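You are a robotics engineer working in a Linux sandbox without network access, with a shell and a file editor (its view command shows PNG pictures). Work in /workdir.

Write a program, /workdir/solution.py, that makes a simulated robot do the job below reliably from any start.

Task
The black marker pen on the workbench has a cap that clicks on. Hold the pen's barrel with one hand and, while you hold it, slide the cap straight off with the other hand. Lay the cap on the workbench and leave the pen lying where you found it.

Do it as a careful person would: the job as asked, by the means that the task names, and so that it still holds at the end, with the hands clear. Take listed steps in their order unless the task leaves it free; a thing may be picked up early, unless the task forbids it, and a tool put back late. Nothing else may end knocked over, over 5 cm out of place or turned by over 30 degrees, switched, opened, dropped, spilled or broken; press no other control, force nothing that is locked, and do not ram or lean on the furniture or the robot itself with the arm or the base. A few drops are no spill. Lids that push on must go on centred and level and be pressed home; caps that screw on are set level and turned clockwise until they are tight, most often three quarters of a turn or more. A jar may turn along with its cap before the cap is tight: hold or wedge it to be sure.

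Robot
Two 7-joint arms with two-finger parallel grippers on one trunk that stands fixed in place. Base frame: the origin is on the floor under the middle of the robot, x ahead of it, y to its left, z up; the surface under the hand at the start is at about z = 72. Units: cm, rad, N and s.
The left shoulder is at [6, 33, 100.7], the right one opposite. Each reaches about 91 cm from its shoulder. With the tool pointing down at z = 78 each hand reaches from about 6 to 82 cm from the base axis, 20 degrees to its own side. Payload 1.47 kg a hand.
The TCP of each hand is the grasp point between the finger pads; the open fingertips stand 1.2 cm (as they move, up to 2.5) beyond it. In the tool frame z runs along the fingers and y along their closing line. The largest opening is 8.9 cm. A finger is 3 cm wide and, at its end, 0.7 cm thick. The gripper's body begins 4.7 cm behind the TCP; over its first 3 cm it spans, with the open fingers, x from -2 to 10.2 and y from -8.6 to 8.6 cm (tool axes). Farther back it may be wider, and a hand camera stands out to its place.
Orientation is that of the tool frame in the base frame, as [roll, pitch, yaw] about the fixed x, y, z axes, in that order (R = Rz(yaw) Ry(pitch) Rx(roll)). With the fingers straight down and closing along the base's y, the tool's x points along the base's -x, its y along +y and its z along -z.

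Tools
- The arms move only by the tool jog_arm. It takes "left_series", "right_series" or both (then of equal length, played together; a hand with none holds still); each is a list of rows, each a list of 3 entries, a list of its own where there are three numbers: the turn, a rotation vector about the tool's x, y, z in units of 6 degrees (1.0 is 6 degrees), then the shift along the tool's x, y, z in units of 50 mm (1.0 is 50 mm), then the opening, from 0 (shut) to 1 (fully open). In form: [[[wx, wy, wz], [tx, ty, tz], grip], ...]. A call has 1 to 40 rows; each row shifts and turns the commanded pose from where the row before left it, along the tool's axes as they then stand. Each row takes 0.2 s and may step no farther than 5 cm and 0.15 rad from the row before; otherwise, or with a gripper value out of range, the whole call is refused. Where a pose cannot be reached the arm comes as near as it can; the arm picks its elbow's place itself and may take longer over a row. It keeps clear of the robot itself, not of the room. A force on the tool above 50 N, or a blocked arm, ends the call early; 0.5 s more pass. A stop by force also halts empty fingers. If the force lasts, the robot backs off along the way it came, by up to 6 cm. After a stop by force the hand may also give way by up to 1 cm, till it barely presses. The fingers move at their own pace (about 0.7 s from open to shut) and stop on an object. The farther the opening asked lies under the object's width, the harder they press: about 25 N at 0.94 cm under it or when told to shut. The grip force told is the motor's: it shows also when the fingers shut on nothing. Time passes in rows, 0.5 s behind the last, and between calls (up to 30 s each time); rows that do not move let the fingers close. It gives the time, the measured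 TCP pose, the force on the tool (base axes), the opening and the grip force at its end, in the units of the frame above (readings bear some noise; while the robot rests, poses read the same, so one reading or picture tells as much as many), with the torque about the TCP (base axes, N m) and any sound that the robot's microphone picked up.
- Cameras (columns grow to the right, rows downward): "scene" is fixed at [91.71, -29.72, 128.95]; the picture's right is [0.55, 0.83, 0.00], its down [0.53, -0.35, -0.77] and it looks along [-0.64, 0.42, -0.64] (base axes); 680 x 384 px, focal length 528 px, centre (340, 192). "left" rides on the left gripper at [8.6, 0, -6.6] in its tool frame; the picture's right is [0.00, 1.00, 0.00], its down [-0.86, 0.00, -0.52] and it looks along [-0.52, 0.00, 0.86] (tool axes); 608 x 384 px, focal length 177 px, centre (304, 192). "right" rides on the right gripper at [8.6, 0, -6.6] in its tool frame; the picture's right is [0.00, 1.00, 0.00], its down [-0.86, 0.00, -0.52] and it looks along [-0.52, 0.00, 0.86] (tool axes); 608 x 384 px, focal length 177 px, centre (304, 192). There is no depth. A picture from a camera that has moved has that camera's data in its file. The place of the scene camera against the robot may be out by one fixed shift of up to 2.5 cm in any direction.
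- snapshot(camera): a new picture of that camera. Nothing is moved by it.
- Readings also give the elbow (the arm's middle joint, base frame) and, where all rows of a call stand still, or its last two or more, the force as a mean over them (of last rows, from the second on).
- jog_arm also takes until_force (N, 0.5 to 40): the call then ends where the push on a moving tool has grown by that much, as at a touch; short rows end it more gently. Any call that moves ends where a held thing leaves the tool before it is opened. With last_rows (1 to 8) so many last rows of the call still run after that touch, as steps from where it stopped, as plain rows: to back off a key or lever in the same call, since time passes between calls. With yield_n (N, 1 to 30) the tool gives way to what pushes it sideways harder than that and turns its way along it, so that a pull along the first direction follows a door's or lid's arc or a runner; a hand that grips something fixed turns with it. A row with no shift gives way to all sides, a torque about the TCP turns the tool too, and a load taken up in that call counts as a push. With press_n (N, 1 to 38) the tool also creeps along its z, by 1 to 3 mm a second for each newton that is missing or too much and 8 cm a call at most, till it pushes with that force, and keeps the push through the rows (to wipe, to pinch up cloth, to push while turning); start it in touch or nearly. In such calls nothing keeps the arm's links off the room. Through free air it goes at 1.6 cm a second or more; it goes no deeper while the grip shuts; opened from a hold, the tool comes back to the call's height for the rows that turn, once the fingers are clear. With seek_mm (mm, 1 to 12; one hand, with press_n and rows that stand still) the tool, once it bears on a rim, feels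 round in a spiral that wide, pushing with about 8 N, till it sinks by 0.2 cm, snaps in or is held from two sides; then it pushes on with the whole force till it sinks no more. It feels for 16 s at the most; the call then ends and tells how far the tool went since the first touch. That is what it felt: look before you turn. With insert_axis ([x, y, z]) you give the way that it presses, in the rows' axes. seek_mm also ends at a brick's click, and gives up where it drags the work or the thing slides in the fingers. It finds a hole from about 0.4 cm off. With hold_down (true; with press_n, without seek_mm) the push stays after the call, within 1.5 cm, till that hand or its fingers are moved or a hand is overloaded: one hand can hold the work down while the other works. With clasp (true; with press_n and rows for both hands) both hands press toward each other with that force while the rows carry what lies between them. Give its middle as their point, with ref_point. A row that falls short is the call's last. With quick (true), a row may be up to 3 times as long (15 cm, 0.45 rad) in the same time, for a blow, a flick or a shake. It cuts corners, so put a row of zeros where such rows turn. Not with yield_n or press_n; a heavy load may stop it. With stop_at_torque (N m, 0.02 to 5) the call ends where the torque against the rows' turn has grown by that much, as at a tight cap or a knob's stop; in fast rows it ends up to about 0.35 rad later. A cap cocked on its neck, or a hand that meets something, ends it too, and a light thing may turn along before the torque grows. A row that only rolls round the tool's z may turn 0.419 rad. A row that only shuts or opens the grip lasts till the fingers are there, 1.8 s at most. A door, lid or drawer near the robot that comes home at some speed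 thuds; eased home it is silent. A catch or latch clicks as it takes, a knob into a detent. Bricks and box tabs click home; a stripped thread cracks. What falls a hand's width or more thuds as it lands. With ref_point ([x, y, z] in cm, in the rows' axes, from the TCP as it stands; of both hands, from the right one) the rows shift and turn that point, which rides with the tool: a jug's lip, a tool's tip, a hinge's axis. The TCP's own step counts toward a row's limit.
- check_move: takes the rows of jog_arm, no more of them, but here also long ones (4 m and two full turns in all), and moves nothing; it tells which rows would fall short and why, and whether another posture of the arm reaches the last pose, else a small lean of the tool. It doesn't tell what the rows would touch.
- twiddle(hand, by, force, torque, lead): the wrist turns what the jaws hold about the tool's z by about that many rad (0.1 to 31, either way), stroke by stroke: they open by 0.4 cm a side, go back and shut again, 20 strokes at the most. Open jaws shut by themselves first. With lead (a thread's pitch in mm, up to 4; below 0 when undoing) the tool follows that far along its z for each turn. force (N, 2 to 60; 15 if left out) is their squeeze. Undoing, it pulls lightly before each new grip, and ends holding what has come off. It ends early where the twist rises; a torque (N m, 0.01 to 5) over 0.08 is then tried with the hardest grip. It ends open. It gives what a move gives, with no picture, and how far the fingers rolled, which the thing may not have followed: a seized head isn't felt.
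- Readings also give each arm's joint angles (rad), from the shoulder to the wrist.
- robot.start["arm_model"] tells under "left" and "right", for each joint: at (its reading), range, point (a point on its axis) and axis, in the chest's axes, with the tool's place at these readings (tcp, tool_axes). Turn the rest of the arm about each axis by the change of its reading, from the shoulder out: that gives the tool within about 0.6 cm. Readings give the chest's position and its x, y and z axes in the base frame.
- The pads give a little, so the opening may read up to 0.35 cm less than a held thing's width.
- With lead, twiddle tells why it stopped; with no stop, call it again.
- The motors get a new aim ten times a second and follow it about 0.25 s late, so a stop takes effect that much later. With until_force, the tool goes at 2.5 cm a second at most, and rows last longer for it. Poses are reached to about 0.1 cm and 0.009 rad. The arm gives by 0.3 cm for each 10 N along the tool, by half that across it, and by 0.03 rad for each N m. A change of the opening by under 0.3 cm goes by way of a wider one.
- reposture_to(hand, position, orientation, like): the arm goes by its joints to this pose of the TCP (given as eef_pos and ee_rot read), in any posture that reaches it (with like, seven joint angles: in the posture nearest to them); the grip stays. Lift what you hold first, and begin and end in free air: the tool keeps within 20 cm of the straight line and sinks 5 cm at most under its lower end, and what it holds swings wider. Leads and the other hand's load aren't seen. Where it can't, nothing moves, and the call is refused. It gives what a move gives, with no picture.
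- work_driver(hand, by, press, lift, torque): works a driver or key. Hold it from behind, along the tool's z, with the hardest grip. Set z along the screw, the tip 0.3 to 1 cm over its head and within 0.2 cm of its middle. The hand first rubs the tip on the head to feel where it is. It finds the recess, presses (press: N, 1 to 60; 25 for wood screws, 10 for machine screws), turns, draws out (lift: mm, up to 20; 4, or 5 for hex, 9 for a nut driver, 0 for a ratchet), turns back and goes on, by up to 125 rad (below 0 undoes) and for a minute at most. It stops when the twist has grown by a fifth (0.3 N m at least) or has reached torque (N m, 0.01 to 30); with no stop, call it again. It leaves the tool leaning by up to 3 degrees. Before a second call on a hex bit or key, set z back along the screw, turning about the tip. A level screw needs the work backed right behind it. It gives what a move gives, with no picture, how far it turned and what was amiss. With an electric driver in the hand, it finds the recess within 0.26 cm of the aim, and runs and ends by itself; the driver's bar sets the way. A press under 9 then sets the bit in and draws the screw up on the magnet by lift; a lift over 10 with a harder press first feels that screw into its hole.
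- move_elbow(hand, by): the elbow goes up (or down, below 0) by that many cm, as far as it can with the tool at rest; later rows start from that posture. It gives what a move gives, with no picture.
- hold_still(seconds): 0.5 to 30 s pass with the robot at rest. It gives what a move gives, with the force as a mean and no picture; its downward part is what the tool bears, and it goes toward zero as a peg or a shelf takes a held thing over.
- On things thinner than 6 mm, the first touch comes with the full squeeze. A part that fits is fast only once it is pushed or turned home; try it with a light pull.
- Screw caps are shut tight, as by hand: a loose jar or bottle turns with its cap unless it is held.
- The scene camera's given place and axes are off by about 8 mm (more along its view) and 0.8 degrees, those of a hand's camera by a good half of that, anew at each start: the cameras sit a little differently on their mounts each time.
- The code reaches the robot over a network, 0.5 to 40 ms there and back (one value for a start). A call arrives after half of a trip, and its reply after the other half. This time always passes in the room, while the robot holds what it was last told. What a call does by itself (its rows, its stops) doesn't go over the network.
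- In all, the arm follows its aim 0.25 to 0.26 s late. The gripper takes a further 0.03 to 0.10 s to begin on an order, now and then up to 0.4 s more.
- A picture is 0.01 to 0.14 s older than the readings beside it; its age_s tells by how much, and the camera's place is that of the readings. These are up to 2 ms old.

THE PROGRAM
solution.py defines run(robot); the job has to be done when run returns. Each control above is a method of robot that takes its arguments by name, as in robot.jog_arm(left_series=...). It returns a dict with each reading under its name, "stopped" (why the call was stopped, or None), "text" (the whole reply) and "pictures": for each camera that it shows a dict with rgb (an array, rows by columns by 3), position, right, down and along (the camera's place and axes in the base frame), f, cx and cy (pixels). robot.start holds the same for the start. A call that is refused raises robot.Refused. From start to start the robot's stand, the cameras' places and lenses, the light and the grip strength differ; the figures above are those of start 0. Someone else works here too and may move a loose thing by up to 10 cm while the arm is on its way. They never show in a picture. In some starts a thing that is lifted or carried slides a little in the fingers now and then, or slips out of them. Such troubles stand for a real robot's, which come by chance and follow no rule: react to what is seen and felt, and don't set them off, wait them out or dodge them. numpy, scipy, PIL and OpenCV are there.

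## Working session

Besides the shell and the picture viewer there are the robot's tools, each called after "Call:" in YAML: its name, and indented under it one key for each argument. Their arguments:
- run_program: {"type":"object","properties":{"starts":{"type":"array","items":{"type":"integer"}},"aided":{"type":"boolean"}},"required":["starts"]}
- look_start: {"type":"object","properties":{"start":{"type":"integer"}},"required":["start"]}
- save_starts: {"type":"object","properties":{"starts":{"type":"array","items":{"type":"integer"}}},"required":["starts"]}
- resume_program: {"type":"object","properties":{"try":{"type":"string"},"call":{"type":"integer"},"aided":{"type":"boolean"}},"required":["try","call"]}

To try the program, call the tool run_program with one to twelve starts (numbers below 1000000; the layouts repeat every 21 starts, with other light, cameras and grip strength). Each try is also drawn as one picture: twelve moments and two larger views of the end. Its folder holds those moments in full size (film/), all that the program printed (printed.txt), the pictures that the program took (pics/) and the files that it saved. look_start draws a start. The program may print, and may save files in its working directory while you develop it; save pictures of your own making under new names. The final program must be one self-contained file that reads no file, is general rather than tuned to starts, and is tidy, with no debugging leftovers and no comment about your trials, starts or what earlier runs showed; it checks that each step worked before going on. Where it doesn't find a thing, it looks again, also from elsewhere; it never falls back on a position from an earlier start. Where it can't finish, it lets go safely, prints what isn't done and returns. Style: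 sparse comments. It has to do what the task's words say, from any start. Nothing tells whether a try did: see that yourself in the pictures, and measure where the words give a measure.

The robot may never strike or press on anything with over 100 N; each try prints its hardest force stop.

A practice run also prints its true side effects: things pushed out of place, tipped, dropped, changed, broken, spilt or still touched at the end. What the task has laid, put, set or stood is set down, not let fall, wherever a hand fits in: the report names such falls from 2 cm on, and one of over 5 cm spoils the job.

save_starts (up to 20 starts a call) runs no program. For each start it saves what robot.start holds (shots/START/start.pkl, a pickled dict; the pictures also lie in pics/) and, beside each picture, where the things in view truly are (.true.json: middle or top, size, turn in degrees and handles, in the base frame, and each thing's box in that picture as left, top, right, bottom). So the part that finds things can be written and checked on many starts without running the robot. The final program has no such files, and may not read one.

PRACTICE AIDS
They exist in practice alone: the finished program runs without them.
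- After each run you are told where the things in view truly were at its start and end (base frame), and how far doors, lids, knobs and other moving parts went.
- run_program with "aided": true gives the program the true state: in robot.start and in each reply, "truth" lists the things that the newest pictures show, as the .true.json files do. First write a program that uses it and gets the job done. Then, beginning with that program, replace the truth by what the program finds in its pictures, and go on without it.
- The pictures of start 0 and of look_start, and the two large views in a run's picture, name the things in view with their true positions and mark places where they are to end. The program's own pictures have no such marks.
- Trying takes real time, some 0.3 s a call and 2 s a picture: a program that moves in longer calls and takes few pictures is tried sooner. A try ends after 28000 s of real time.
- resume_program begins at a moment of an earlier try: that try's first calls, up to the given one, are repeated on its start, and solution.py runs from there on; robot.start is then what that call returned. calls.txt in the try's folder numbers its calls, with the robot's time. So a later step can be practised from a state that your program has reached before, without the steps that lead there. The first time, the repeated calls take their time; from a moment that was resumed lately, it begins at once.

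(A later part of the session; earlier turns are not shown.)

Call:
run_program:
  starts: [0,1,2,3,4,5]
  aided: true

```text
start 0: the program ran to its end; ended at 94 s after 67 calls; force stops 0; side effects: none; picture: runs/005_start0/film.png
truly, at the start (base frame, cm): marker pen middle [60.1, 1.7, 72.8], turned 0.0 degrees; rouge packet middle [52.3, 27.2, 72.3], turned -128.0 degrees; marker cap middle [60.1, 5.6, 72.8], turned 0.0 degrees; dividers leg middle [76.9, -12.4, 72.4], turned to 0.0 degrees (shut 0.0, open 70.0); brass dividers middle [80.1, -11.1, 72.4], turned 14.0 degrees; brass vase middle [81.4, 3.7, 85.6], turned 10.0 degrees; small card box middle [80.8, -5.7, 72.8], turned -22.0 degrees; card box tray middle [82.3, -6.3, 72.6], slid to 1.7 (shut 0.0, open 3.2); fringed seat cushion middle [79.2, -49.3, 74.7]; tweezers arm middle [90.5, -15.1, 72.4], turned to -0.0 degrees (shut 0.0, open 6.0); steel tweezers middle [91.0, -14.5, 72.4], turned -16.0 degrees
truly, at the end (base frame, cm): marker pen middle [59.3, 1.7, 72.7], turned 0.0 degrees; rouge packet middle [52.3, 27.2, 72.3], turned -128.0 degrees; marker cap middle [59.3, 12.7, 72.7], turned -1.0 degrees; dividers leg middle [76.9, -12.4, 72.4], turned to 0.0 degrees (shut 0.0, open 70.0); brass dividers middle [80.1, -11.1, 72.4], turned 14.0 degrees; brass vase middle [81.4, 3.7, 85.6], turned 10.0 degrees; small card box middle [80.8, -5.7, 72.8], turned -22.0 degrees; card box tray middle [82.3, -6.3, 72.6], slid to 1.7 (shut 0.0, open 3.2)
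truly, parts that move: dividers leg turns from 0 (shut) to 70 (open) degrees: 0 at the start, 0 to 0 on the way, 0 at the end; card box tray slides from 0 (shut) to 32 (open) mm: 17 at the start, 17 to 17 on the way, 17 at the end; tweezers arm turns from 0 (shut) to 6 (open) degrees: -0 at the start, -0 to -0 on the way, -0 at the end
6.02, 18.02, 89.95] [3.14, -0.004, 1.572] gap 3.73 3.8 F [0.3, 0.5, 0.4] 
  73.3 jog right 8 [58.89, -1.28, 81.93] [3.14, 0.33, -1.603] gap 3.73 3.8 F [1.0, -0.1, 0.9] 
  snap right TRUTH {'pen': ([59.3, 1.7, 72.7], 0.0), 'cap': ([59.3, 12.7, 72.7], -1.0)}
find_pen None
  74.2 jog left 1 [46.01, 18.02, 89.95] [-3.139, 0.002, 1.574] gap 3.73 3.8 F [1.5, -0.1, -0.1] 
  75.2 jog right 2 [58.68, -1.4, 83.89] [-3.14, 0.328, -1.597] gap 3.73 3.8 F [0.4, -0.3, 0.1] 
  77.4 jog right 8 [46.01, -18.14, 89.95] [3.14, 0.003, -1.57] gap 3.73 3.8 F [0.0, -0.2, -0.2] 
  snap right TRUTH {'pen': ([59.3, 1.7, 72.7], 0.0), 'cap': ([59.3, 12.7, 72.7], -1.0)}
find_pen None
  snap left TRUTH {'pen': ([59.3, 1.7, 72.7], 0.0), 'cap': ([59.3, 12.7, 72.7], -1.0)}
find_pen Pen(band=array([58.78,  3.74, 72.76]), axis=array([0.01, 1.  , 0.  ]), front=np.float64(1.6683935870192055))
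  80.1 jog right 8 [58.78, -1.14, 81.88] [3.14, 0.326, -1.581] gap 3.73 3.8 F [-0.8, 0.1, 0.6] 
  snap right TRUTH {'pen': ([59.3, 1.7, 72.7], 0.0), 'cap': ([59.3, 12.7, 72.7], -1.0)}
find_pen None
  81.0 jog left 1 [46.01, 18.01, 89.95] [-3.139, 0.002, 1.574] gap 3.73 3.8 F [-0.2, -0.5, 0.4] 
  82.0 jog right 2 [58.75, -1.24, 83.94] [3.141, 0.326, -1.581] gap 3.73 3.8 F [-0.6, -0.4, 1.3] 
  84.3 jog right 8 [45.95, -18.02, 89.78] [-3.14, 0.007, -1.58] gap 3.73 3.8 F [1.1, 0.5, 0.1] 
  snap right TRUTH {'pen': ([59.3, 1.7, 72.7], 0.0), 'cap': ([59.3, 12.7, 72.7], -1.0)}
find_pen Pen(band=array([58.58,  3.21, 72.76]), axis=array([-0.04,  1.  ,  0.  ]), front=np.float64(5.744017652456956))
  87.4 jog right 8 [58.66, -1.67, 81.85] [3.14, 0.328, -1.529] gap 3.73 3.8 F [-0.1, -0.1, 0.2] 
  snap right TRUTH {'pen': ([59.3, 1.7, 72.7], 0.0), 'cap': ([59.3, 12.7, 72.7], -1.0)}
find_pen None
  88.4 jog left 1 [46.0, 18.01, 89.95] [-3.14, 0.002, 1.566] gap 3.73 3.8 F [0.5, 0.5, -0.6] 
  90.1 jog right 2 [58.67, -1.67, 83.88] [3.14, 0.328, -1.529] gap 3.73 3.8 F [-0.5, -0.1, 0.0] 
  92.3 jog right 8 [45.91, -18.01, 89.96] [-3.136, 0.002, -1.571] gap 3.73 3.8 F [0.3, 0.4, 0.2] 
  snap right TRUTH {'pen': ([59.3, 1.7, 72.7], 0.0), 'cap': ([59.3, 12.7, 72.7], -1.0)}
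find_pen Pen(band=array([58.49,  3.12, 72.76]), axis=array([ 0.06, -1.  ,  0.  ]), front=np.float64(5.309501606170063))
  93.3 jog left 1 [45.99, 17.99, 89.95] [3.138, -0.005, 1.574] gap 3.73 3.8 F [-0.1, 0.7, -0.7] 
  94.1 jog right 1 [46.04, -18.01, 89.93] [-3.138, 0.002, -1.571] gap 3.73 3.8 F [-0.6, -0.1, -0.3] 
Not done: the pen was not seen steadily.

start 1: the program ran to its end; ended at 57 s after 35 calls; force stops 0; side effects: none; picture: runs/005_start1/film.png
truly, at the start (base frame, cm): marker pen middle [50.1, 1.7, 72.8], turned 0.0 degrees; rouge packet middle [42.3, 27.2, 72.3], turned -128.0 degrees; marker cap middle [50.1, 5.6, 72.8], turned 0.0 degrees; dividers leg middle [66.9, -12.4, 72.4], turned to 0.0 degrees (shut 0.0, open 70.0); brass dividers middle [70.1, -11.1, 72.4], turned 14.0 degrees; brass vase middle [71.4, 3.7, 85.6], turned 10.0 degrees; small card box middle [70.8, -5.7, 72.8], turned -22.0 degrees; card box tray middle [72.3, -6.3, 72.6], slid to 1.7 (shut 0.0, open 3.2)
truly, at the end (base frame, cm): marker pen middle [49.6, 1.7, 72.7], turned 2.0 degrees; marker cap middle [50.5, 11.7, 72.7], turned -2.0 degrees; rouge packet middle [42.3, 27.2, 72.3], turned -128.0 degrees; dividers leg middle [66.9, -12.4, 72.4], turned to 0.0 degrees (shut 0.0, open 70.0); brass dividers middle [70.1, -11.1, 72.4], turned 14.0 degrees; brass vase middle [71.4, 3.7, 85.6], turned 10.0 degrees; small card box middle [70.8, -5.7, 72.8], turned -22.0 degrees; card box tray middle [72.3, -6.3, 72.6], slid to 1.7 (shut 0.0, open 3.2); centre punch middle [75.6, -6.7, 72.3], turned -136.0 degrees; tweezers arm middle [80.5, -15.1, 72.4], turned to -0.0 degrees (shut 0.0, open 6.0); steel tweezers middle [81.0, -14.5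, 72.4], turned -16.0 degrees; fringed seat cushion middle [69.2, -49.3, 74.7]; brass vase middle [86.8, 1.1, 85.6], turned -40.0 degrees
truly, parts that move: dividers leg turns from 0 (shut) to 70 (open) degrees: 0 at the start, 0 to 0 on the way, 0 at the end; card box tray slides from 0 (shut) to 32 (open) mm: 17 at the start, 17 to 17 on the way, 17 at the end; tweezers arm turns from 0 (shut) to 6 (open) degrees: -0 at the start, -0 to -0 on the way, -0 at the end
4(4.1448559892576)), np.float32(1.1896533), np.float64(8.568500674799841))
free_spot [50.33 11.78 72.76]
  28.0 jog left 3 [50.04, 6.11, 77.5] [-3.139, 0.333, 1.541] gap 3.76 1.44 F [-0.5, -0.1, 0.6] 
  28.8 jog left 1 [50.12, 6.38, 77.24] [3.136, 0.33, 1.539] gap 3.76 1.44 F [0.4, -0.1, 0.1] 
  29.6 jog left 1 [50.15, 6.21, 77.31] [3.136, 0.33, 1.539] gap 3.76 1.44 F [0.3, 0.0, 0.0] 
  33.1 jog left 23 [50.1, 6.14, 74.8] [3.138, 0.328, 1.539] gap 3.76 1.44 F [-0.3, 0.3, 0.1] stopped in row 15 (left hand): the force on the tool changed by as much as was asked; the 
  33.8 jog left 1 [50.04, 6.05, 74.88] [3.136, 0.33, 1.539] gap 3.76 1.44 F [0.2, 0.0, -0.4] 
  36.0 jog left 7 [50.07, 6.05, 74.89] [-3.14, 0.328, 1.541] gap 1.76 1.44 F [0.21, 0.07, 0.13] 
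  39.3 jog left 14 [50.29, 10.42, 74.96] [3.141, 0.33, 1.537] gap 1.76 1.44 F [0.8, 1.0, -0.5]  heard: pop
  40.2 jog left 2 [50.19, 10.4, 75.71] [-3.14, 0.33, 1.539] gap 1.76 1.44 F [0.0, 0.1, -0.6] 
  41.3 jog left 3 [50.51, 12.22, 75.59] [-3.14, 0.33, 1.537] gap 1.76 1.44 F [0.1, 0.9, -0.7] 
  42.9 jog left 8 [50.53, 12.12, 74.91] [3.141, 0.33, 1.537] gap 1.76 1.44 F [-0.6, -0.3, 0.5] stopped in row 5 (left hand): the force on the tool changed by as much as was asked; the c
  45.4 jog left 8 [50.52, 12.13, 74.9] [3.141, 0.33, 1.537] gap 3.83 1.44 F [-0.11, 0.03, 0.22] 
  48.1 jog right 9 [49.89, -2.35, 74.88] [3.139, 0.337, -1.604] gap 3.83 3.8 F [-0.05, -0.02, 0.15] 
  49.5 jog left 4 [50.41, 12.02, 81.68] [3.141, 0.33, 1.539] gap 3.83 3.8 F [-0.2, 1.2, -0.1] 
  50.8 jog right 4 [49.92, -2.5, 81.85] [3.14, 0.335, -1.603] gap 3.83 3.8 F [-0.3, 0.4, -0.6] 
  51.5 jog right 1 [50.01, -2.23, 81.82] [3.14, 0.335, -1.603] gap 3.83 3.8 F [-0.2, 0.6, 0.1] 
  snap right TRUTH {'pen': ([49.6, 1.7, 72.7], 2.0), 'cap': ([50.5, 11.7, 72.7], -2.0)}
find_pen Pen(band=array([50.11,  2.85, 72.75]), axis=array([0.02, 1.  , 0.  ]), front=np.float64(1.873072672699959))
  snap left TRUTH {'pen': ([49.6, 1.7, 72.7], 2.0), 'cap': ([50.5, 11.7, 72.7], -2.0)}
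find_cap [50.84 12.63 72.75]
  52.7 jog left 2 [50.58, 12.12, 84.05] [3.141, 0.33, 1.538] gap 3.83 3.8 F [-0.3, 0.3, 0.1] 
  54.0 jog left 4 [45.89, 18.06, 90.08] [3.14, 0.002, 1.571] gap 3.83 3.8 F [-0.1, 0.8, -0.2] 
  54.9 jog right 2 [50.07, -2.17, 83.85] [3.14, 0.337, -1.604] gap 3.83 3.8 F [-0.3, 0.3, -0.9] 
  56.6 jog right 6 [46.02, -17.85, 89.95] [-3.141, -0.002, -1.569] gap 3.83 3.8 F [0.5, 0.9, 0.2] 
Done: the cap lies on the bench and the pen where it was found.

start 2: the program ran to its end; ended at 58 s after 34 calls; force stops 0; side effects: none; picture: runs/005_start2/film.png
truly, at the start (base frame, cm): marker pen middle [55.1, 1.7, 72.8], turned 0.0 degrees; rouge packet middle [47.3, 27.3, 72.3], turned -128.0 degrees; marker cap middle [55.1, 5.6, 72.8], turned 0.0 degrees; dividers leg middle [71.9, -12.4, 72.4], turned to 0.0 degrees (shut 0.0, open 70.0); fringed seat cushion middle [74.2, -49.3, 74.7]; brass dividers middle [75.1, -11.1, 72.4], turned 14.0 degrees; brass vase middle [76.4, 3.7, 85.6], turned 10.0 degrees; small card box middle [75.8, -5.7, 72.8], turned -22.0 degrees; card box tray middle [77.3, -6.3, 72.6], slid to 1.7 (shut 0.0, open 3.2); tweezers arm middle [85.5, -15.0, 72.4], turned to -0.0 degrees (shut 0.0, open 6.0); steel tweezers middle [86.0, -14.5, 72.4], turned -16.0 degrees
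truly, at the end (base frame, cm): marker pen middle [55.5, 1.7, 72.7], turned 174.0 degrees; rouge packet middle [47.3, 27.3, 72.3], turned -128.0 degrees; marker cap middle [55.9, 11.9, 72.7], turned -3.0 degrees; dividers leg middle [71.9, -12.4, 72.4], turned to 0.0 degrees (shut 0.0, open 70.0); brass dividers middle [75.1, -11.1, 72.4], turned 14.0 degrees; brass vase middle [76.4, 3.7, 85.6], turned 10.0 degrees; small card box middle [75.8, -5.7, 72.8], turned -22.0 degrees; card box tray middle [77.3, -6.3, 72.6], slid to 1.7 (shut 0.0, open 3.2); centre punch middle [80.6, -6.7, 72.3], turned -136.0 degrees; tweezers arm middle [85.5, -15.0, 72.4], turned to -0.0 degrees (shut 0.0, open 6.0); steel tweezers middle [86.0, -14.5, 72.4], turned -16.0 degrees; fringed seat cushion middle [74.2, -49.3, 74.7]
truly, parts that move: dividers leg turns from 0 (shut) to 70 (open) degrees: 0 at the start, 0 to 0 on the way, 0 at the end; card box tray slides from 0 (shut) to 32 (open) mm: 17 at the start, 17 to 17 on the way, 17 at the end; tweezers arm turns from 0 (shut) to 6 (open) degrees: -0 at the start, -0 to -0 on the way, -0 at the end
.11,  4.31, 72.75]), axis=array([0.09, 1.  , 0.  ]), front=np.float64(3.805712850449412)), np.float32(1.1130905), np.float64(5.019028998302929))
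free_spot [55.85 12.38 72.75]
  28.4 jog left 3 [55.44, 6.58, 77.32] [3.141, 0.333, 1.525] gap 3.74 1.45 F [0.9, 1.2, 0.4] 
  29.1 jog left 1 [55.63, 6.62, 77.39] [3.14, 0.333, 1.525] gap 3.74 1.45 F [-0.5, -0.1, -1.3] 
  33.0 jog left 23 [55.47, 6.59, 74.79] [3.141, 0.333, 1.525] gap 3.74 1.45 F [0.8, -0.3, 0.9] stopped in row 17 (left hand): the force on the tool changed by as much as was asked; the 
  33.7 jog left 1 [55.46, 6.58, 74.91] [3.14, 0.333, 1.525] gap 3.74 1.45 F [0.3, 1.0, -0.7] 
  36.3 jog left 7 [55.47, 6.59, 74.91] [3.14, 0.331, 1.527] gap 1.76 1.45 F [0.07, -0.15, -0.04] 
  39.8 jog left 15 [55.66, 10.68, 74.91] [3.14, 0.331, 1.527] gap 1.76 1.45 F [-0.5, 0.4, 0.7]  heard: pop
  40.7 jog left 2 [55.69, 10.7, 75.53] [-3.141, 0.331, 1.527] gap 1.76 1.45 F [-0.2, -0.4, -0.6] 
  41.8 jog left 3 [55.88, 12.8, 75.57] [3.14, 0.333, 1.527] gap 1.76 1.45 F [-0.8, 0.2, -0.9] 
  43.5 jog left 8 [55.97, 12.83, 74.91] [3.14, 0.333, 1.527] gap 1.76 1.45 F [0.0, -0.3, 0.7] stopped in row 6 (left hand): the force on the tool changed by as much as was asked; the c
  45.8 jog left 8 [55.92, 12.89, 74.88] [3.14, 0.333, 1.527] gap 3.74 1.45 F [-0.1, 0.13, 0.27] 
  48.5 jog right 9 [55.24, -1.43, 74.97] [-3.141, 0.333, -1.615] gap 3.74 3.81 F [-0.1, 0.14, -0.02] 
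  49.8 jog left 4 [55.9, 13.13, 81.91] [3.14, 0.333, 1.527] gap 3.74 3.81 F [0.2, -0.2, -1.1] 
  51.1 jog right 4 [55.26, -1.37, 81.76] [-3.141, 0.332, -1.614] gap 3.74 3.81 F [0.2, -0.1, 0.2] 
  51.8 jog right 1 [55.27, -1.73, 81.86] [3.141, 0.333, -1.614] gap 3.74 3.81 F [-0.4, 0.2, -0.5] 
  snap right TRUTH {'pen': ([55.5, 1.7, 72.7], 174.0), 'cap': ([55.9, 11.9, 72.7], -3.0)}
find_pen Pen(band=array([55.93,  3.47, 72.74]), axis=array([0.11, 0.99, 0.  ]), front=np.float64(2.0147816448985743))
  snap left TRUTH {'pen': ([55.5, 1.7, 72.7], 174.0), 'cap': ([55.9, 11.9, 72.7], -3.0)}
find_cap [55.65 12.58 72.74]
  53.1 jog left 2 [56.08, 13.03, 83.85] [3.14, 0.332, 1.527] gap 3.82 3.81 F [0.0, 0.5, -0.5] 
  54.7 jog left 5 [45.81, 18.02, 89.91] [3.14, -0.005, 1.571] gap 3.82 3.81 F [0.4, -0.2, -0.2] 
  55.6 jog right 2 [55.21, -1.61, 84.11] [3.141, 0.333, -1.614] gap 3.76 3.81 F [0.2, -0.9, -0.2] 
  57.7 jog right 7 [45.96, -18.03, 89.85] [-3.142, 0.0, -1.571] gap 3.76 3.81 F [0.0, -0.1, -0.6] 
Done: the cap lies on the bench and the pen where it was found.

start 3: the program ran to its end; ended at 56 s after 32 calls; force stops 0; side effects: none; picture: runs/005_start3/film.png
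truly, at the start (base frame, cm): marker pen middle [60.1, 1.7, 72.8], turned 0.0 degrees; rouge packet middle [52.3, 27.2, 72.3], turned -128.0 degrees; marker cap middle [60.1, 5.6, 72.8], turned 0.0 degrees; dividers leg middle [76.9, -12.4, 72.4], turned to 0.0 degrees (shut 0.0, open 70.0); brass dividers middle [80.1, -11.1, 72.4], turned 14.0 degrees; fringed seat cushion middle [79.2, -49.3, 74.7]; small card box middle [80.8, -5.7, 72.8], turned -22.0 degrees; brass vase middle [81.4, 3.7, 85.6], turned 10.0 degrees; tweezers arm middle [90.5, -15.1, 72.4], turned to -0.0 degrees (shut 0.0, open 6.0); steel tweezers middle [91.0, -14.5, 72.4], turned -16.0 degrees
truly, at the end (base frame, cm): marker pen middle [60.0, 1.8, 72.7], turned 3.0 degrees; rouge packet middle [52.3, 27.2, 72.3], turned -128.0 degrees; marker cap middle [60.3, 11.3, 72.7], turned 1.0 degrees; dividers leg middle [76.9, -12.4, 72.4], turned to 0.0 degrees (shut 0.0, open 70.0); brass dividers middle [80.1, -11.1, 72.4], turned 14.0 degrees; brass vase middle [81.4, 3.7, 85.6], turned 10.0 degrees; small card box middle [80.8, -5.7, 72.8], turned -22.0 degrees; card box tray middle [82.3, -6.3, 72.6], slid to 1.7 (shut 0.0, open 3.2)
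truly, parts that move: dividers leg turns from 0 (shut) to 70 (open) degrees: 0 at the start, 0 to 0 on the way, 0 at the end; tweezers arm turns from 0 (shut) to 6 (open) degrees: -0 at the start, -0 to -0 on the way, -0 at the end; card box tray slides from 0 (shut) to 32 (open) mm: 17 at the start, 17 to 17 on the way, 17 at the end
y([60.31,  3.76, 72.74]), axis=array([0.01, 1.  , 0.  ]), front=np.float64(4.781706639757444)), np.float32(1.1771946), np.float64(5.539283488775128))
free_spot [60.34 11.66 72.74]
  27.3 jog left 3 [60.22, 6.68, 77.25] [-3.14, 0.334, 1.583] gap 3.75 1.43 F [0.6, -0.3, -0.3] 
  28.0 jog left 1 [60.31, 6.74, 77.26] [-3.14, 0.331, 1.583] gap 3.75 1.43 F [0.3, 0.7, -0.5] 
  31.6 jog left 23 [60.39, 6.58, 74.78] [-3.14, 0.333, 1.583] gap 3.75 1.43 F [0.1, -0.4, 0.2] stopped in row 15 (left hand): the force on the tool changed by as much as was asked; the 
  32.3 jog left 1 [60.29, 6.48, 74.91] [-3.14, 0.333, 1.583] gap 3.75 1.43 F [0.0, 0.1, 0.2] 
  34.6 jog left 7 [60.28, 6.49, 74.92] [3.136, 0.333, 1.581] gap 1.77 1.43 F [0.21, 0.18, -0.08] 
  38.1 jog left 15 [60.26, 10.7, 74.91] [-3.142, 0.328, 1.586] gap 1.77 1.43 F [1.1, 0.7, -0.9]  heard: pop
  39.0 jog left 2 [60.27, 10.69, 75.52] [-3.142, 0.328, 1.588] gap 1.77 1.43 F [0.0, 0.5, 0.2] 
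  40.0 jog left 2 [60.28, 12.21, 75.52] [-3.142, 0.33, 1.588] gap 1.77 1.43 F [-0.1, -0.5, -0.6] 
  41.5 jog left 8 [60.28, 12.2, 74.87] [-3.142, 0.328, 1.586] gap 1.77 1.43 F [-0.4, -0.4, -0.3] stopped in row 5 (left hand): the force on the tool changed by as much as was asked; the c
  43.9 jog left 8 [60.28, 12.15, 74.86] [-3.142, 0.328, 1.586] gap 3.77 1.43 F [0.11, 0.03, 0.0] 
  46.6 jog right 9 [60.5, -2.35, 74.93] [3.14, 0.333, -1.559] gap 3.77 3.82 F [-0.07, 0.02, -0.06] 
  47.9 jog left 4 [60.25, 12.11, 81.79] [-3.142, 0.328, 1.588] gap 3.77 3.82 F [0.3, 0.7, -0.3] 
  49.3 jog right 4 [60.51, -2.33, 81.76] [3.14, 0.332, -1.558] gap 3.77 3.82 F [-0.4, -0.3, -0.3] 
  50.0 jog right 1 [60.54, -2.42, 81.83] [3.14, 0.333, -1.559] gap 3.77 3.82 F [0.4, 0.6, 0.2] 
  snap right TRUTH {'pen': ([60.0, 1.8, 72.7], 3.0), 'cap': ([60.3, 11.3, 72.7], 1.0)}
find_pen Pen(band=array([60.42,  2.69, 72.8 ]), axis=array([0.04, 1.  , 0.  ]), front=np.float64(1.9682446518017196))
  snap left TRUTH {'pen': ([60.0, 1.8, 72.7], 3.0), 'cap': ([60.3, 11.3, 72.7], 1.0)}
find_cap [60.48 11.56 72.73]
  51.3 jog left 2 [60.25, 12.28, 83.96] [3.14, 0.328, 1.586] gap 3.77 3.82 F [0.0, 0.1, 0.3] 
  53.1 jog left 6 [46.05, 17.91, 89.79] [3.138, 0.003, 1.571] gap 3.77 3.82 F [-0.3, -0.4, 0.1] 
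  54.1 jog right 2 [60.64, -2.31, 83.94] [3.14, 0.332, -1.559] gap 3.77 3.82 F [-0.2, -0.7, -0.3] 
  56.4 jog right 8 [45.93, -18.06, 89.67] [-3.136, 0.0, -1.574] gap 3.77 3.82 F [0.0, 0.0, 0.9] 
Done: the cap lies on the bench and the pen where it was found.

start 4: the program ran to its end; ended at 57 s after 32 calls; force stops 0; side effects: none; picture: runs/005_start4/film.png
truly, at the start (base frame, cm): marker pen middle [50.1, 1.7, 72.8], turned 0.0 degrees; marker cap middle [50.1, 5.6, 72.8], turned 0.0 degrees; rouge packet middle [42.3, 27.2, 72.3], turned -128.0 degrees; brass vase middle [71.4, 3.7, 85.6], turned 10.0 degrees; dividers leg middle [66.9, -12.4, 72.4], turned to 0.0 degrees (shut 0.0, open 70.0); brass dividers middle [70.1, -11.1, 72.4], turned 14.0 degrees; small card box middle [70.8, -5.7, 72.8], turned -22.0 degrees; card box tray middle [72.3, -6.3, 72.6], slid to 1.7 (shut 0.0, open 3.2)
truly, at the end (base frame, cm): marker pen middle [49.2, 1.8, 72.7], turned 1.0 degrees; marker cap middle [50.0, 10.7, 72.7], turned -3.0 degrees; rouge packet middle [42.3, 27.2, 72.3], turned -128.0 degrees; dividers leg middle [66.9, -12.4, 72.4], turned to 0.0 degrees (shut 0.0, open 70.0); brass dividers middle [70.1, -11.1, 72.4], turned 14.0 degrees; brass vase middle [71.4, 3.7, 85.6], turned 10.0 degrees; small card box middle [70.8, -5.7, 72.8], turned -22.0 degrees; card box tray middle [72.3, -6.3, 72.6], slid to 1.7 (shut 0.0, open 3.2); centre punch middle [75.6, -6.7, 72.3], turned -136.0 degrees; tweezers arm middle [80.5, -15.1, 72.4], turned to -0.0 degrees (shut 0.0, open 6.0); steel tweezers middle [81.0, -14.5, 72.4], turned -16.0 degrees; fringed seat cushion middle [69.2, -49.3, 74.7]; brass vase middle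 [86.8, 1.1, 85.6], turned -40.0 degrees
truly, parts that move: dividers leg turns from 0 (shut) to 70 (open) degrees: 0 at the start, 0 to 0 on the way, 0 at the end; card box tray slides from 0 (shut) to 32 (open) mm: 17 at the start, 17 to 17 on the way, 17 at the end; tweezers arm turns from 0 (shut) to 6 (open) degrees: -0 at the start, -0 to -0 on the way, -0 at the end
 {'pen': ([49.6, 1.8, 72.8], -1.0), 'cap': ([49.7, 5.7, 72.8], -1.0)}
refine_pen (Pen(band=array([49.92,  3.25, 72.74]), axis=array([-0.05,  1.  ,  0.  ]), front=np.float64(5.205768229319204)), np.float32(1.1839911), np.float64(8.576260681494484))
free_spot [50.   11.4  72.74]
  29.2 jog left 4 [49.79, 6.83, 77.25] [3.14, 0.335, 1.522] gap 3.76 1.45 F [0.0, 0.3, -0.3] 
  32.8 jog left 23 [49.78, 6.91, 74.8] [3.14, 0.335, 1.522] gap 3.82 1.45 F [-0.2, -0.1, 0.2] stopped in row 15 (left hand): the force on the tool changed by as much as was asked; the 
  33.5 jog left 1 [49.79, 6.9, 74.91] [3.138, 0.335, 1.522] gap 3.82 1.45 F [0.5, 0.6, -0.3] 
  36.0 jog left 7 [49.8, 6.87, 74.89] [3.14, 0.335, 1.526] gap 1.72 1.45 F [-0.42, 0.21, 0.21] 
  39.5 jog left 15 [49.94, 10.98, 74.97] [3.14, 0.335, 1.526] gap 1.72 1.45 F [0.0, -0.1, 0.3]  heard: pop
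  40.5 jog left 2 [49.99, 10.98, 75.56] [3.14, 0.335, 1.524] gap 1.72 1.45 F [-0.1, -0.9, 0.0] 
  41.4 jog left 2 [49.97, 11.84, 75.46] [3.14, 0.335, 1.524] gap 1.72 1.45 F [0.5, -0.5, 0.0] 
  43.0 jog left 8 [50.04, 11.87, 74.86] [3.14, 0.335, 1.524] gap 1.72 1.45 F [-0.1, 0.0, 0.4] stopped in row 5 (left hand): the force on the tool changed by as much as was asked; the c
  45.9 jog left 8 [50.03, 11.86, 74.86] [3.14, 0.335, 1.524] gap 3.81 1.45 F [0.12, -0.17, -0.14] 
  48.5 jog right 9 [49.39, -2.54, 74.93] [-3.137, 0.331, -1.613] gap 3.81 3.79 F [-0.02, -0.03, 0.21] 
  49.8 jog left 4 [50.05, 11.83, 81.85] [3.14, 0.335, 1.525] gap 3.81 3.79 F [0.5, -0.7, 0.8] 
  51.1 jog right 4 [49.31, -2.66, 81.82] [-3.137, 0.331, -1.613] gap 3.81 3.79 F [0.0, -0.3, -0.8] 
  51.8 jog right 1 [49.4, -2.59, 81.81] [-3.137, 0.331, -1.613] gap 3.81 3.79 F [0.6, -0.7, 0.0] 
  snap right TRUTH {'pen': ([49.2, 1.8, 72.7], 1.0), 'cap': ([50.0, 10.7, 72.7], -3.0)}
find_pen Pen(band=array([49.01,  2.25, 72.8 ]), axis=array([0.1, 1. , 0. ]), front=np.float64(1.8670586876013067))
  snap left TRUTH {'pen': ([49.2, 1.8, 72.7], 1.0), 'cap': ([50.0, 10.7, 72.7], -3.0)}
find_cap [50.19 10.69 72.75]
  53.1 jog left 2 [49.97, 11.85, 83.96] [3.14, 0.335, 1.524] gap 3.81 3.79 F [0.9, -0.5, -0.2] 
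  54.4 jog left 4 [46.01, 17.93, 90.0] [3.138, -0.003, 1.569] gap 3.81 3.79 F [-0.3, -0.5, 0.8] 
  55.3 jog right 2 [49.33, -2.62, 83.89] [-3.137, 0.331, -1.613] gap 3.81 3.79 F [0.6, 0.1, -0.8] 
  57.0 jog right 6 [46.19, -17.97, 89.86] [-3.141, 0.002, -1.569] gap 3.81 3.79 F [0.6, 0.6, -0.9] 
Done: the cap lies on the bench and the pen where it was found.

start 5: the program ran to its end; ended at 57 s after 33 calls; force stops 0; side effects: none; picture: runs/005_start5/film.png
truly, at the start (base frame, cm): marker pen middle [55.1, 1.7, 72.8], turned 0.0 degrees; rouge packet middle [47.3, 27.2, 72.3], turned -128.0 degrees; marker cap middle [55.1, 5.6, 72.8], turned 0.0 degrees; brass vase middle [76.4, 3.7, 85.6], turned 10.0 degrees; dividers leg middle [71.9, -12.4, 72.4], turned to 0.0 degrees (shut 0.0, open 70.0); brass dividers middle [75.1, -11.1, 72.4], turned 14.0 degrees
truly, at the end (base frame, cm): marker pen middle [54.4, 1.8, 72.7], turned 1.0 degrees; rouge packet middle [47.3, 27.2, 72.3], turned -128.0 degrees; marker cap middle [55.2, 11.6, 72.7], turned -2.0 degrees; dividers leg middle [71.9, -12.4, 72.4], turned to 0.0 degrees (shut 0.0, open 70.0); brass dividers middle [75.1, -11.1, 72.4], turned 14.0 degrees; brass vase middle [76.4, 3.7, 85.6], turned 10.0 degrees; small card box middle [75.8, -5.7, 72.8], turned -22.0 degrees; card box tray middle [77.3, -6.3, 72.6], slid to 1.7 (shut 0.0, open 3.2); centre punch middle [80.6, -6.7, 72.3], turned -136.0 degrees; tweezers arm middle [85.5, -15.1, 72.4], turned to -0.0 degrees (shut 0.0, open 6.0); steel tweezers middle [86.0, -14.5, 72.4], turned -16.0 degrees; fringed seat cushion middle [74.2, -49.3, 74.7]
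truly, parts that move: dividers leg turns from 0 (shut) to 70 (open) degrees: 0 at the start, 0 to 0 on the way, 0 at the end; card box tray slides from 0 (shut) to 32 (open) mm: 17 at the start, 17 to 17 on the way, 17 at the end; tweezers arm turns from 0 (shut) to 6 (open) degrees: -0 at the start, -0 to -0 on the way, -0 at the end
7,  3.34, 72.74]), axis=array([0.04, 1.  , 0.  ]), front=np.float64(4.7555542900647545)), np.float32(1.1837195), np.float64(5.5470299709785085))
free_spot [55.08 11.77 72.74]
  28.4 jog left 3 [54.88, 6.63, 77.38] [3.14, 0.337, 1.538] gap 3.77 1.46 F [0.9, 0.2, 0.6] 
  29.1 jog left 1 [54.83, 6.47, 77.25] [3.14, 0.337, 1.538] gap 3.77 1.46 F [-0.9, -0.6, 0.5] 
  32.7 jog left 23 [54.89, 6.41, 74.82] [3.14, 0.335, 1.538] gap 3.77 1.46 F [0.3, -0.4, 0.9] stopped in row 15 (left hand): the force on the tool changed by as much as was asked; the 
  33.4 jog left 1 [54.78, 6.35, 74.89] [3.14, 0.337, 1.538] gap 3.77 1.46 F [0.3, 1.4, 0.0] 
  35.9 jog left 7 [54.79, 6.4, 74.92] [-3.142, 0.333, 1.538] gap 1.77 1.46 F [-0.19, -0.07, 0.14] 
  39.4 jog left 15 [54.97, 10.57, 74.95] [-3.142, 0.333, 1.538] gap 1.77 1.46 F [0.0, -1.2, 0.1]  heard: pop
  40.3 jog left 2 [54.92, 10.5, 75.61] [-3.142, 0.333, 1.538] gap 1.77 1.46 F [0.7, -0.6, 0.1] 
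  41.5 jog left 3 [55.14, 12.32, 75.58] [-3.142, 0.333, 1.538] gap 1.77 1.46 F [-1.3, -0.1, 0.8] 
  43.0 jog left 8 [55.18, 12.22, 74.94] [-3.142, 0.333, 1.538] gap 1.77 1.46 F [-1.3, 0.3, 1.2] stopped in row 5 (left hand): the force on the tool changed by as much as was asked; the c
  45.5 jog left 8 [55.19, 12.24, 74.94] [-3.142, 0.333, 1.538] gap 3.84 1.46 F [-0.05, -0.07, 0.03] 
  48.0 jog right 9 [54.63, -2.2, 74.94] [-3.137, 0.332, -1.602] gap 3.84 3.8 F [-0.01, 0.09, 0.01] 
  49.4 jog left 4 [55.17, 12.3, 81.82] [-3.142, 0.333, 1.538] gap 3.84 3.8 F [-1.1, -1.1, -0.3] 
  50.7 jog right 4 [54.62, -2.11, 81.83] [-3.137, 0.332, -1.602] gap 3.84 3.8 F [-0.2, 0.7, 0.9] 
  51.4 jog right 1 [54.6, -2.31, 81.83] [-3.137, 0.332, -1.604] gap 3.84 3.8 F [-0.5, -0.5, 0.7] 
  snap right TRUTH {'pen': ([54.4, 1.8, 72.7], 1.0), 'cap': ([55.2, 11.6, 72.7], -2.0)}
find_pen Pen(band=array([53.46,  2.82, 72.8 ]), axis=array([-0.02,  1.  ,  0.  ]), front=np.float64(1.9205393922607121))
  snap left TRUTH {'pen': ([54.4, 1.8, 72.7], 1.0), 'cap': ([55.2, 11.6, 72.7], -2.0)}
find_cap [54.94 11.71 72.77]
  52.8 jog left 2 [55.16, 12.32, 83.87] [-3.142, 0.333, 1.538] gap 3.84 3.8 F [-0.5, 1.1, 1.1] 
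  54.5 jog left 5 [45.92, 18.15, 90.09] [3.138, -0.002, 1.571] gap 3.84 3.8 F [-0.3, 0.1, 0.3] 
  55.4 jog right 2 [54.7, -2.37, 83.94] [-3.136, 0.332, -1.595] gap 3.84 3.8 F [-0.3, 1.2, 1.0] 
  57.3 jog right 7 [45.84, -18.03, 90.07] [3.138, 0.0, -1.573] gap 3.84 3.8 F [-0.7, -1.3, -0.2] 
Done: the cap lies on the bench and the pen where it was found.
```

```bash
cd /workdir; ls runs/005_start0/pics | grep png | tr '\n' ' '; for i in 0 1 2 3 4 5; do echo; grep -E "snap|find_pen|refine|held" runs/005_start$i/printed.txt | head -10 | sed 's/np.float[0-9]*//g; s/array//g' | cut -c1-150; done
cat > dev/mont.py <<'E'
import sys,glob,cv2,numpy as np
rows=[]
for d in sys.argv[2:]:
    fs=[f for f in sorted(glob.glob(d+'/pics/*.png')) if '/000_' not in f and 'scene' not in f][:int(sys.argv[1])]
    ims=[]
    for f in fs:
        im=cv2.resize(cv2.imread(f)[90:290,234:374],None,fx=2,fy=2,interpolation=cv2.INTER_CUBIC)
        cv2.putText(im,d.split('_')[-1]+' '+f.split('/')[-1][:-4],(3,15),0,0.5,(0,0,255),1);ims.append(im)
    while len(ims)<int(sys.argv[1]):ims.append(np.zeros((400,280,3),np.uint8))
    rows.append(np.vstack(ims))
cv2.imwrite('dev/t.png',np.hstack(rows))
E
python dev/mont.py 4 runs/005_start*
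```

```text
000_left.png 000_right.png 000_scene.png 008_right.png 016_left.png 034_right.png 040_right.png 043_left.png 048_right.png 050_left.png 055_right.png 056_left.png 059_right.png 064_right.png 065_left.png 068_right.png 072_right.png 075_right.png 079_right.png 
find_pen Pen(band=([60.01,  3.34, 72.8 ]), axis=([-0.08,  1.  ,  0.  ]), front=(3.7084326766276274))
  snap right TRUTH {'pen': ([60.1, 1.7, 72.8], 0.0), 'cap': ([60.1, 5.6, 72.8], 0.0)}
find_pen Pen(band=([59.12,  3.75, 72.8 ]), axis=([0.02, 1.  , 0.  ]), front=(4.2959580309778005))
held Pen(band=([59.14,  3.75, 72.76]), axis=([ 0.02,  1.  , -0.  ]), front=(4.2959580309778005))
  snap left TRUTH {'pen': ([59.1, 1.7, 72.8], 0.0), 'cap': ([59.1, 5.7, 72.8], 0.0)}
refine_pen (Pen(band=([59.01,  3.07, 72.76]), axis=([0.05, 1.  , 0.  ]), front=(3.7248402056775167)), (1.1314906), (5.042650585716199))
  snap right TRUTH {'pen': ([59.3, 1.7, 72.7], 0.0), 'cap': ([59.3, 12.7, 72.7], -1.0)}
find_pen None
  snap right TRUTH {'pen': ([59.3, 1.7, 72.7], 0.0), 'cap': ([59.3, 12.7, 72.7], -1.0)}
find_pen Pen(band=([58.54,  3.32, 72.76]), axis=([ 0.03, -1.  ,  0.  ]), front=(5.603188437507814))

find_pen Pen(band=([49.91,  2.71, 72.8 ]), axis=([0.05, 1.  , 0.  ]), front=(4.020592010146883))
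  snap right TRUTH {'pen': ([50.1, 1.7, 72.8], 0.0), 'cap': ([50.1, 5.6, 72.8], 0.0)}
find_pen Pen(band=([50.13,  2.78, 72.8 ]), axis=([0.03, 1.  , 0.  ]), front=(4.007878695460452))
held Pen(band=([50.06,  2.78, 72.76]), axis=([ 0.03,  1.  , -0.  ]), front=(4.007878695460452))
  snap left TRUTH {'pen': ([50.0, 1.7, 72.8], -1.0), 'cap': ([50.1, 5.6, 72.8], -1.0)}
refine_pen (Pen(band=([50.34,  4.29, 72.76]), axis=([-0.06,  1.  ,  0.  ]), front=(4.1448559892576)), (1.1896533), (8.568500674799841))
  snap right TRUTH {'pen': ([49.6, 1.7, 72.7], 2.0), 'cap': ([50.5, 11.7, 72.7], -2.0)}
find_pen Pen(band=([50.11,  2.85, 72.75]), axis=([0.02, 1.  , 0.  ]), front=(1.873072672699959))
  snap left TRUTH {'pen': ([49.6, 1.7, 72.7], 2.0), 'cap': ([50.5, 11.7, 72.7], -2.0)}

find_pen Pen(band=([55.94,  2.14, 72.8 ]), axis=([0.01, 1.  , 0.  ]), front=(4.073955222238667))
  snap right TRUTH {'pen': ([55.1, 1.7, 72.8], 0.0), 'cap': ([55.1, 5.6, 72.8], 0.0)}
find_pen Pen(band=([55.4 ,  3.39, 72.8 ]), axis=([0.04, 1.  , 0.  ]), front=(4.260686230280088))
held Pen(band=([55.45,  3.39, 72.75]), axis=([ 0.04,  1.  , -0.  ]), front=(4.260686230280088))
  snap left TRUTH {'pen': ([55.4, 1.7, 72.8], -1.0), 'cap': ([55.5, 5.6, 72.8], -1.0)}
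refine_pen (Pen(band=([55.11,  4.31, 72.75]), axis=([0.09, 1.  , 0.  ]), front=(3.805712850449412)), (1.1130905), (5.019028998302929))
  snap right TRUTH {'pen': ([55.5, 1.7, 72.7], 174.0), 'cap': ([55.9, 11.9, 72.7], -3.0)}
find_pen Pen(band=([55.93,  3.47, 72.74]), axis=([0.11, 0.99, 0.  ]), front=(2.0147816448985743))
  snap left TRUTH {'pen': ([55.5, 1.7, 72.7], 174.0), 'cap': ([55.9, 11.9, 72.7], -3.0)}

find_pen Pen(band=([60.43,  2.01, 72.8 ]), axis=([0.02, 1.  , 0.  ]), front=(4.014792207247574))
  snap right TRUTH {'pen': ([60.1, 1.7, 72.8], 0.0), 'cap': ([60.1, 5.6, 72.8], 0.0)}
find_pen Pen(band=([60.52,  2.66, 72.8 ]), axis=([-0.01,  1.  ,  0.  ]), front=(4.061535836592725))
held Pen(band=([60.45,  2.66, 72.74]), axis=([-0.01,  1.  , -0.  ]), front=(4.061535836592725))
  snap left TRUTH {'pen': ([60.4, 1.7, 72.8], 3.0), 'cap': ([60.3, 5.7, 72.8], 2.0)}
refine_pen (Pen(band=([60.31,  3.76, 72.74]), axis=([0.01, 1.  , 0.  ]), front=(4.781706639757444)), (1.1771946), (5.539283488775128))
  snap right TRUTH {'pen': ([60.0, 1.8, 72.7], 3.0), 'cap': ([60.3, 11.3, 72.7], 1.0)}
find_pen Pen(band=([60.42,  2.69, 72.8 ]), axis=([0.04, 1.  , 0.  ]), front=(1.9682446518017196))
  snap left TRUTH {'pen': ([60.0, 1.8, 72.7], 3.0), 'cap': ([60.3, 11.3, 72.7], 1.0)}

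find_pen Pen(band=([49.53,  3.4 , 72.8 ]), axis=([0.01, 1.  , 0.  ]), front=(4.0764041150167225))
  snap right TRUTH {'pen': ([50.1, 1.7, 72.8], 0.0), 'cap': ([50.1, 5.6, 72.8], 0.0)}
find_pen Pen(band=([49.52,  2.41, 72.8 ]), axis=([0.04, 1.  , 0.  ]), front=(4.133137795907122))
held Pen(band=([49.61,  2.41, 72.74]), axis=([ 0.04,  1.  , -0.  ]), front=(4.133137795907122))
  snap left TRUTH {'pen': ([49.6, 1.8, 72.8], -1.0), 'cap': ([49.7, 5.7, 72.8], -1.0)}
refine_pen (Pen(band=([49.92,  3.25, 72.74]), axis=([-0.05,  1.  ,  0.  ]), front=(5.205768229319204)), (1.1839911), (8.576260681494484))
  snap right TRUTH {'pen': ([49.2, 1.8, 72.7], 1.0), 'cap': ([50.0, 10.7, 72.7], -3.0)}
find_pen Pen(band=([49.01,  2.25, 72.8 ]), axis=([0.1, 1. , 0. ]), front=(1.8670586876013067))
  snap left TRUTH {'pen': ([49.2, 1.8, 72.7], 1.0), 'cap': ([50.0, 10.7, 72.7], -3.0)}

find_pen Pen(band=([54.65,  3.58, 72.8 ]), axis=([0., 1., 0.]), front=(4.0823382642382775))
  snap right TRUTH {'pen': ([55.1, 1.7, 72.8], 0.0), 'cap': ([55.1, 5.6, 72.8], 0.0)}
find_pen Pen(band=([54.76,  2.77, 72.8 ]), axis=([0.03, 1.  , 0.  ]), front=(4.234376467218011))
held Pen(band=([54.78,  2.77, 72.74]), axis=([ 0.03,  1.  , -0.  ]), front=(4.234376467218011))
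  snap left TRUTH {'pen': ([54.7, 1.8, 72.8], 0.0), 'cap': ([54.8, 5.7, 72.8], 0.0)}
refine_pen (Pen(band=([54.27,  3.34, 72.74]), axis=([0.04, 1.  , 0.  ]), front=(4.7555542900647545)), (1.1837195), (5.5470299709785085))
  snap right TRUTH {'pen': ([54.4, 1.8, 72.7], 1.0), 'cap': ([55.2, 11.6, 72.7], -2.0)}
find_pen Pen(band=([53.46,  2.82, 72.8 ]), axis=([-0.02,  1.  ,  0.  ]), front=(1.9205393922607121))
  snap left TRUTH {'pen': ([54.4, 1.8, 72.7], 1.0), 'cap': ([55.2, 11.6, 72.7], -2.0)}
```

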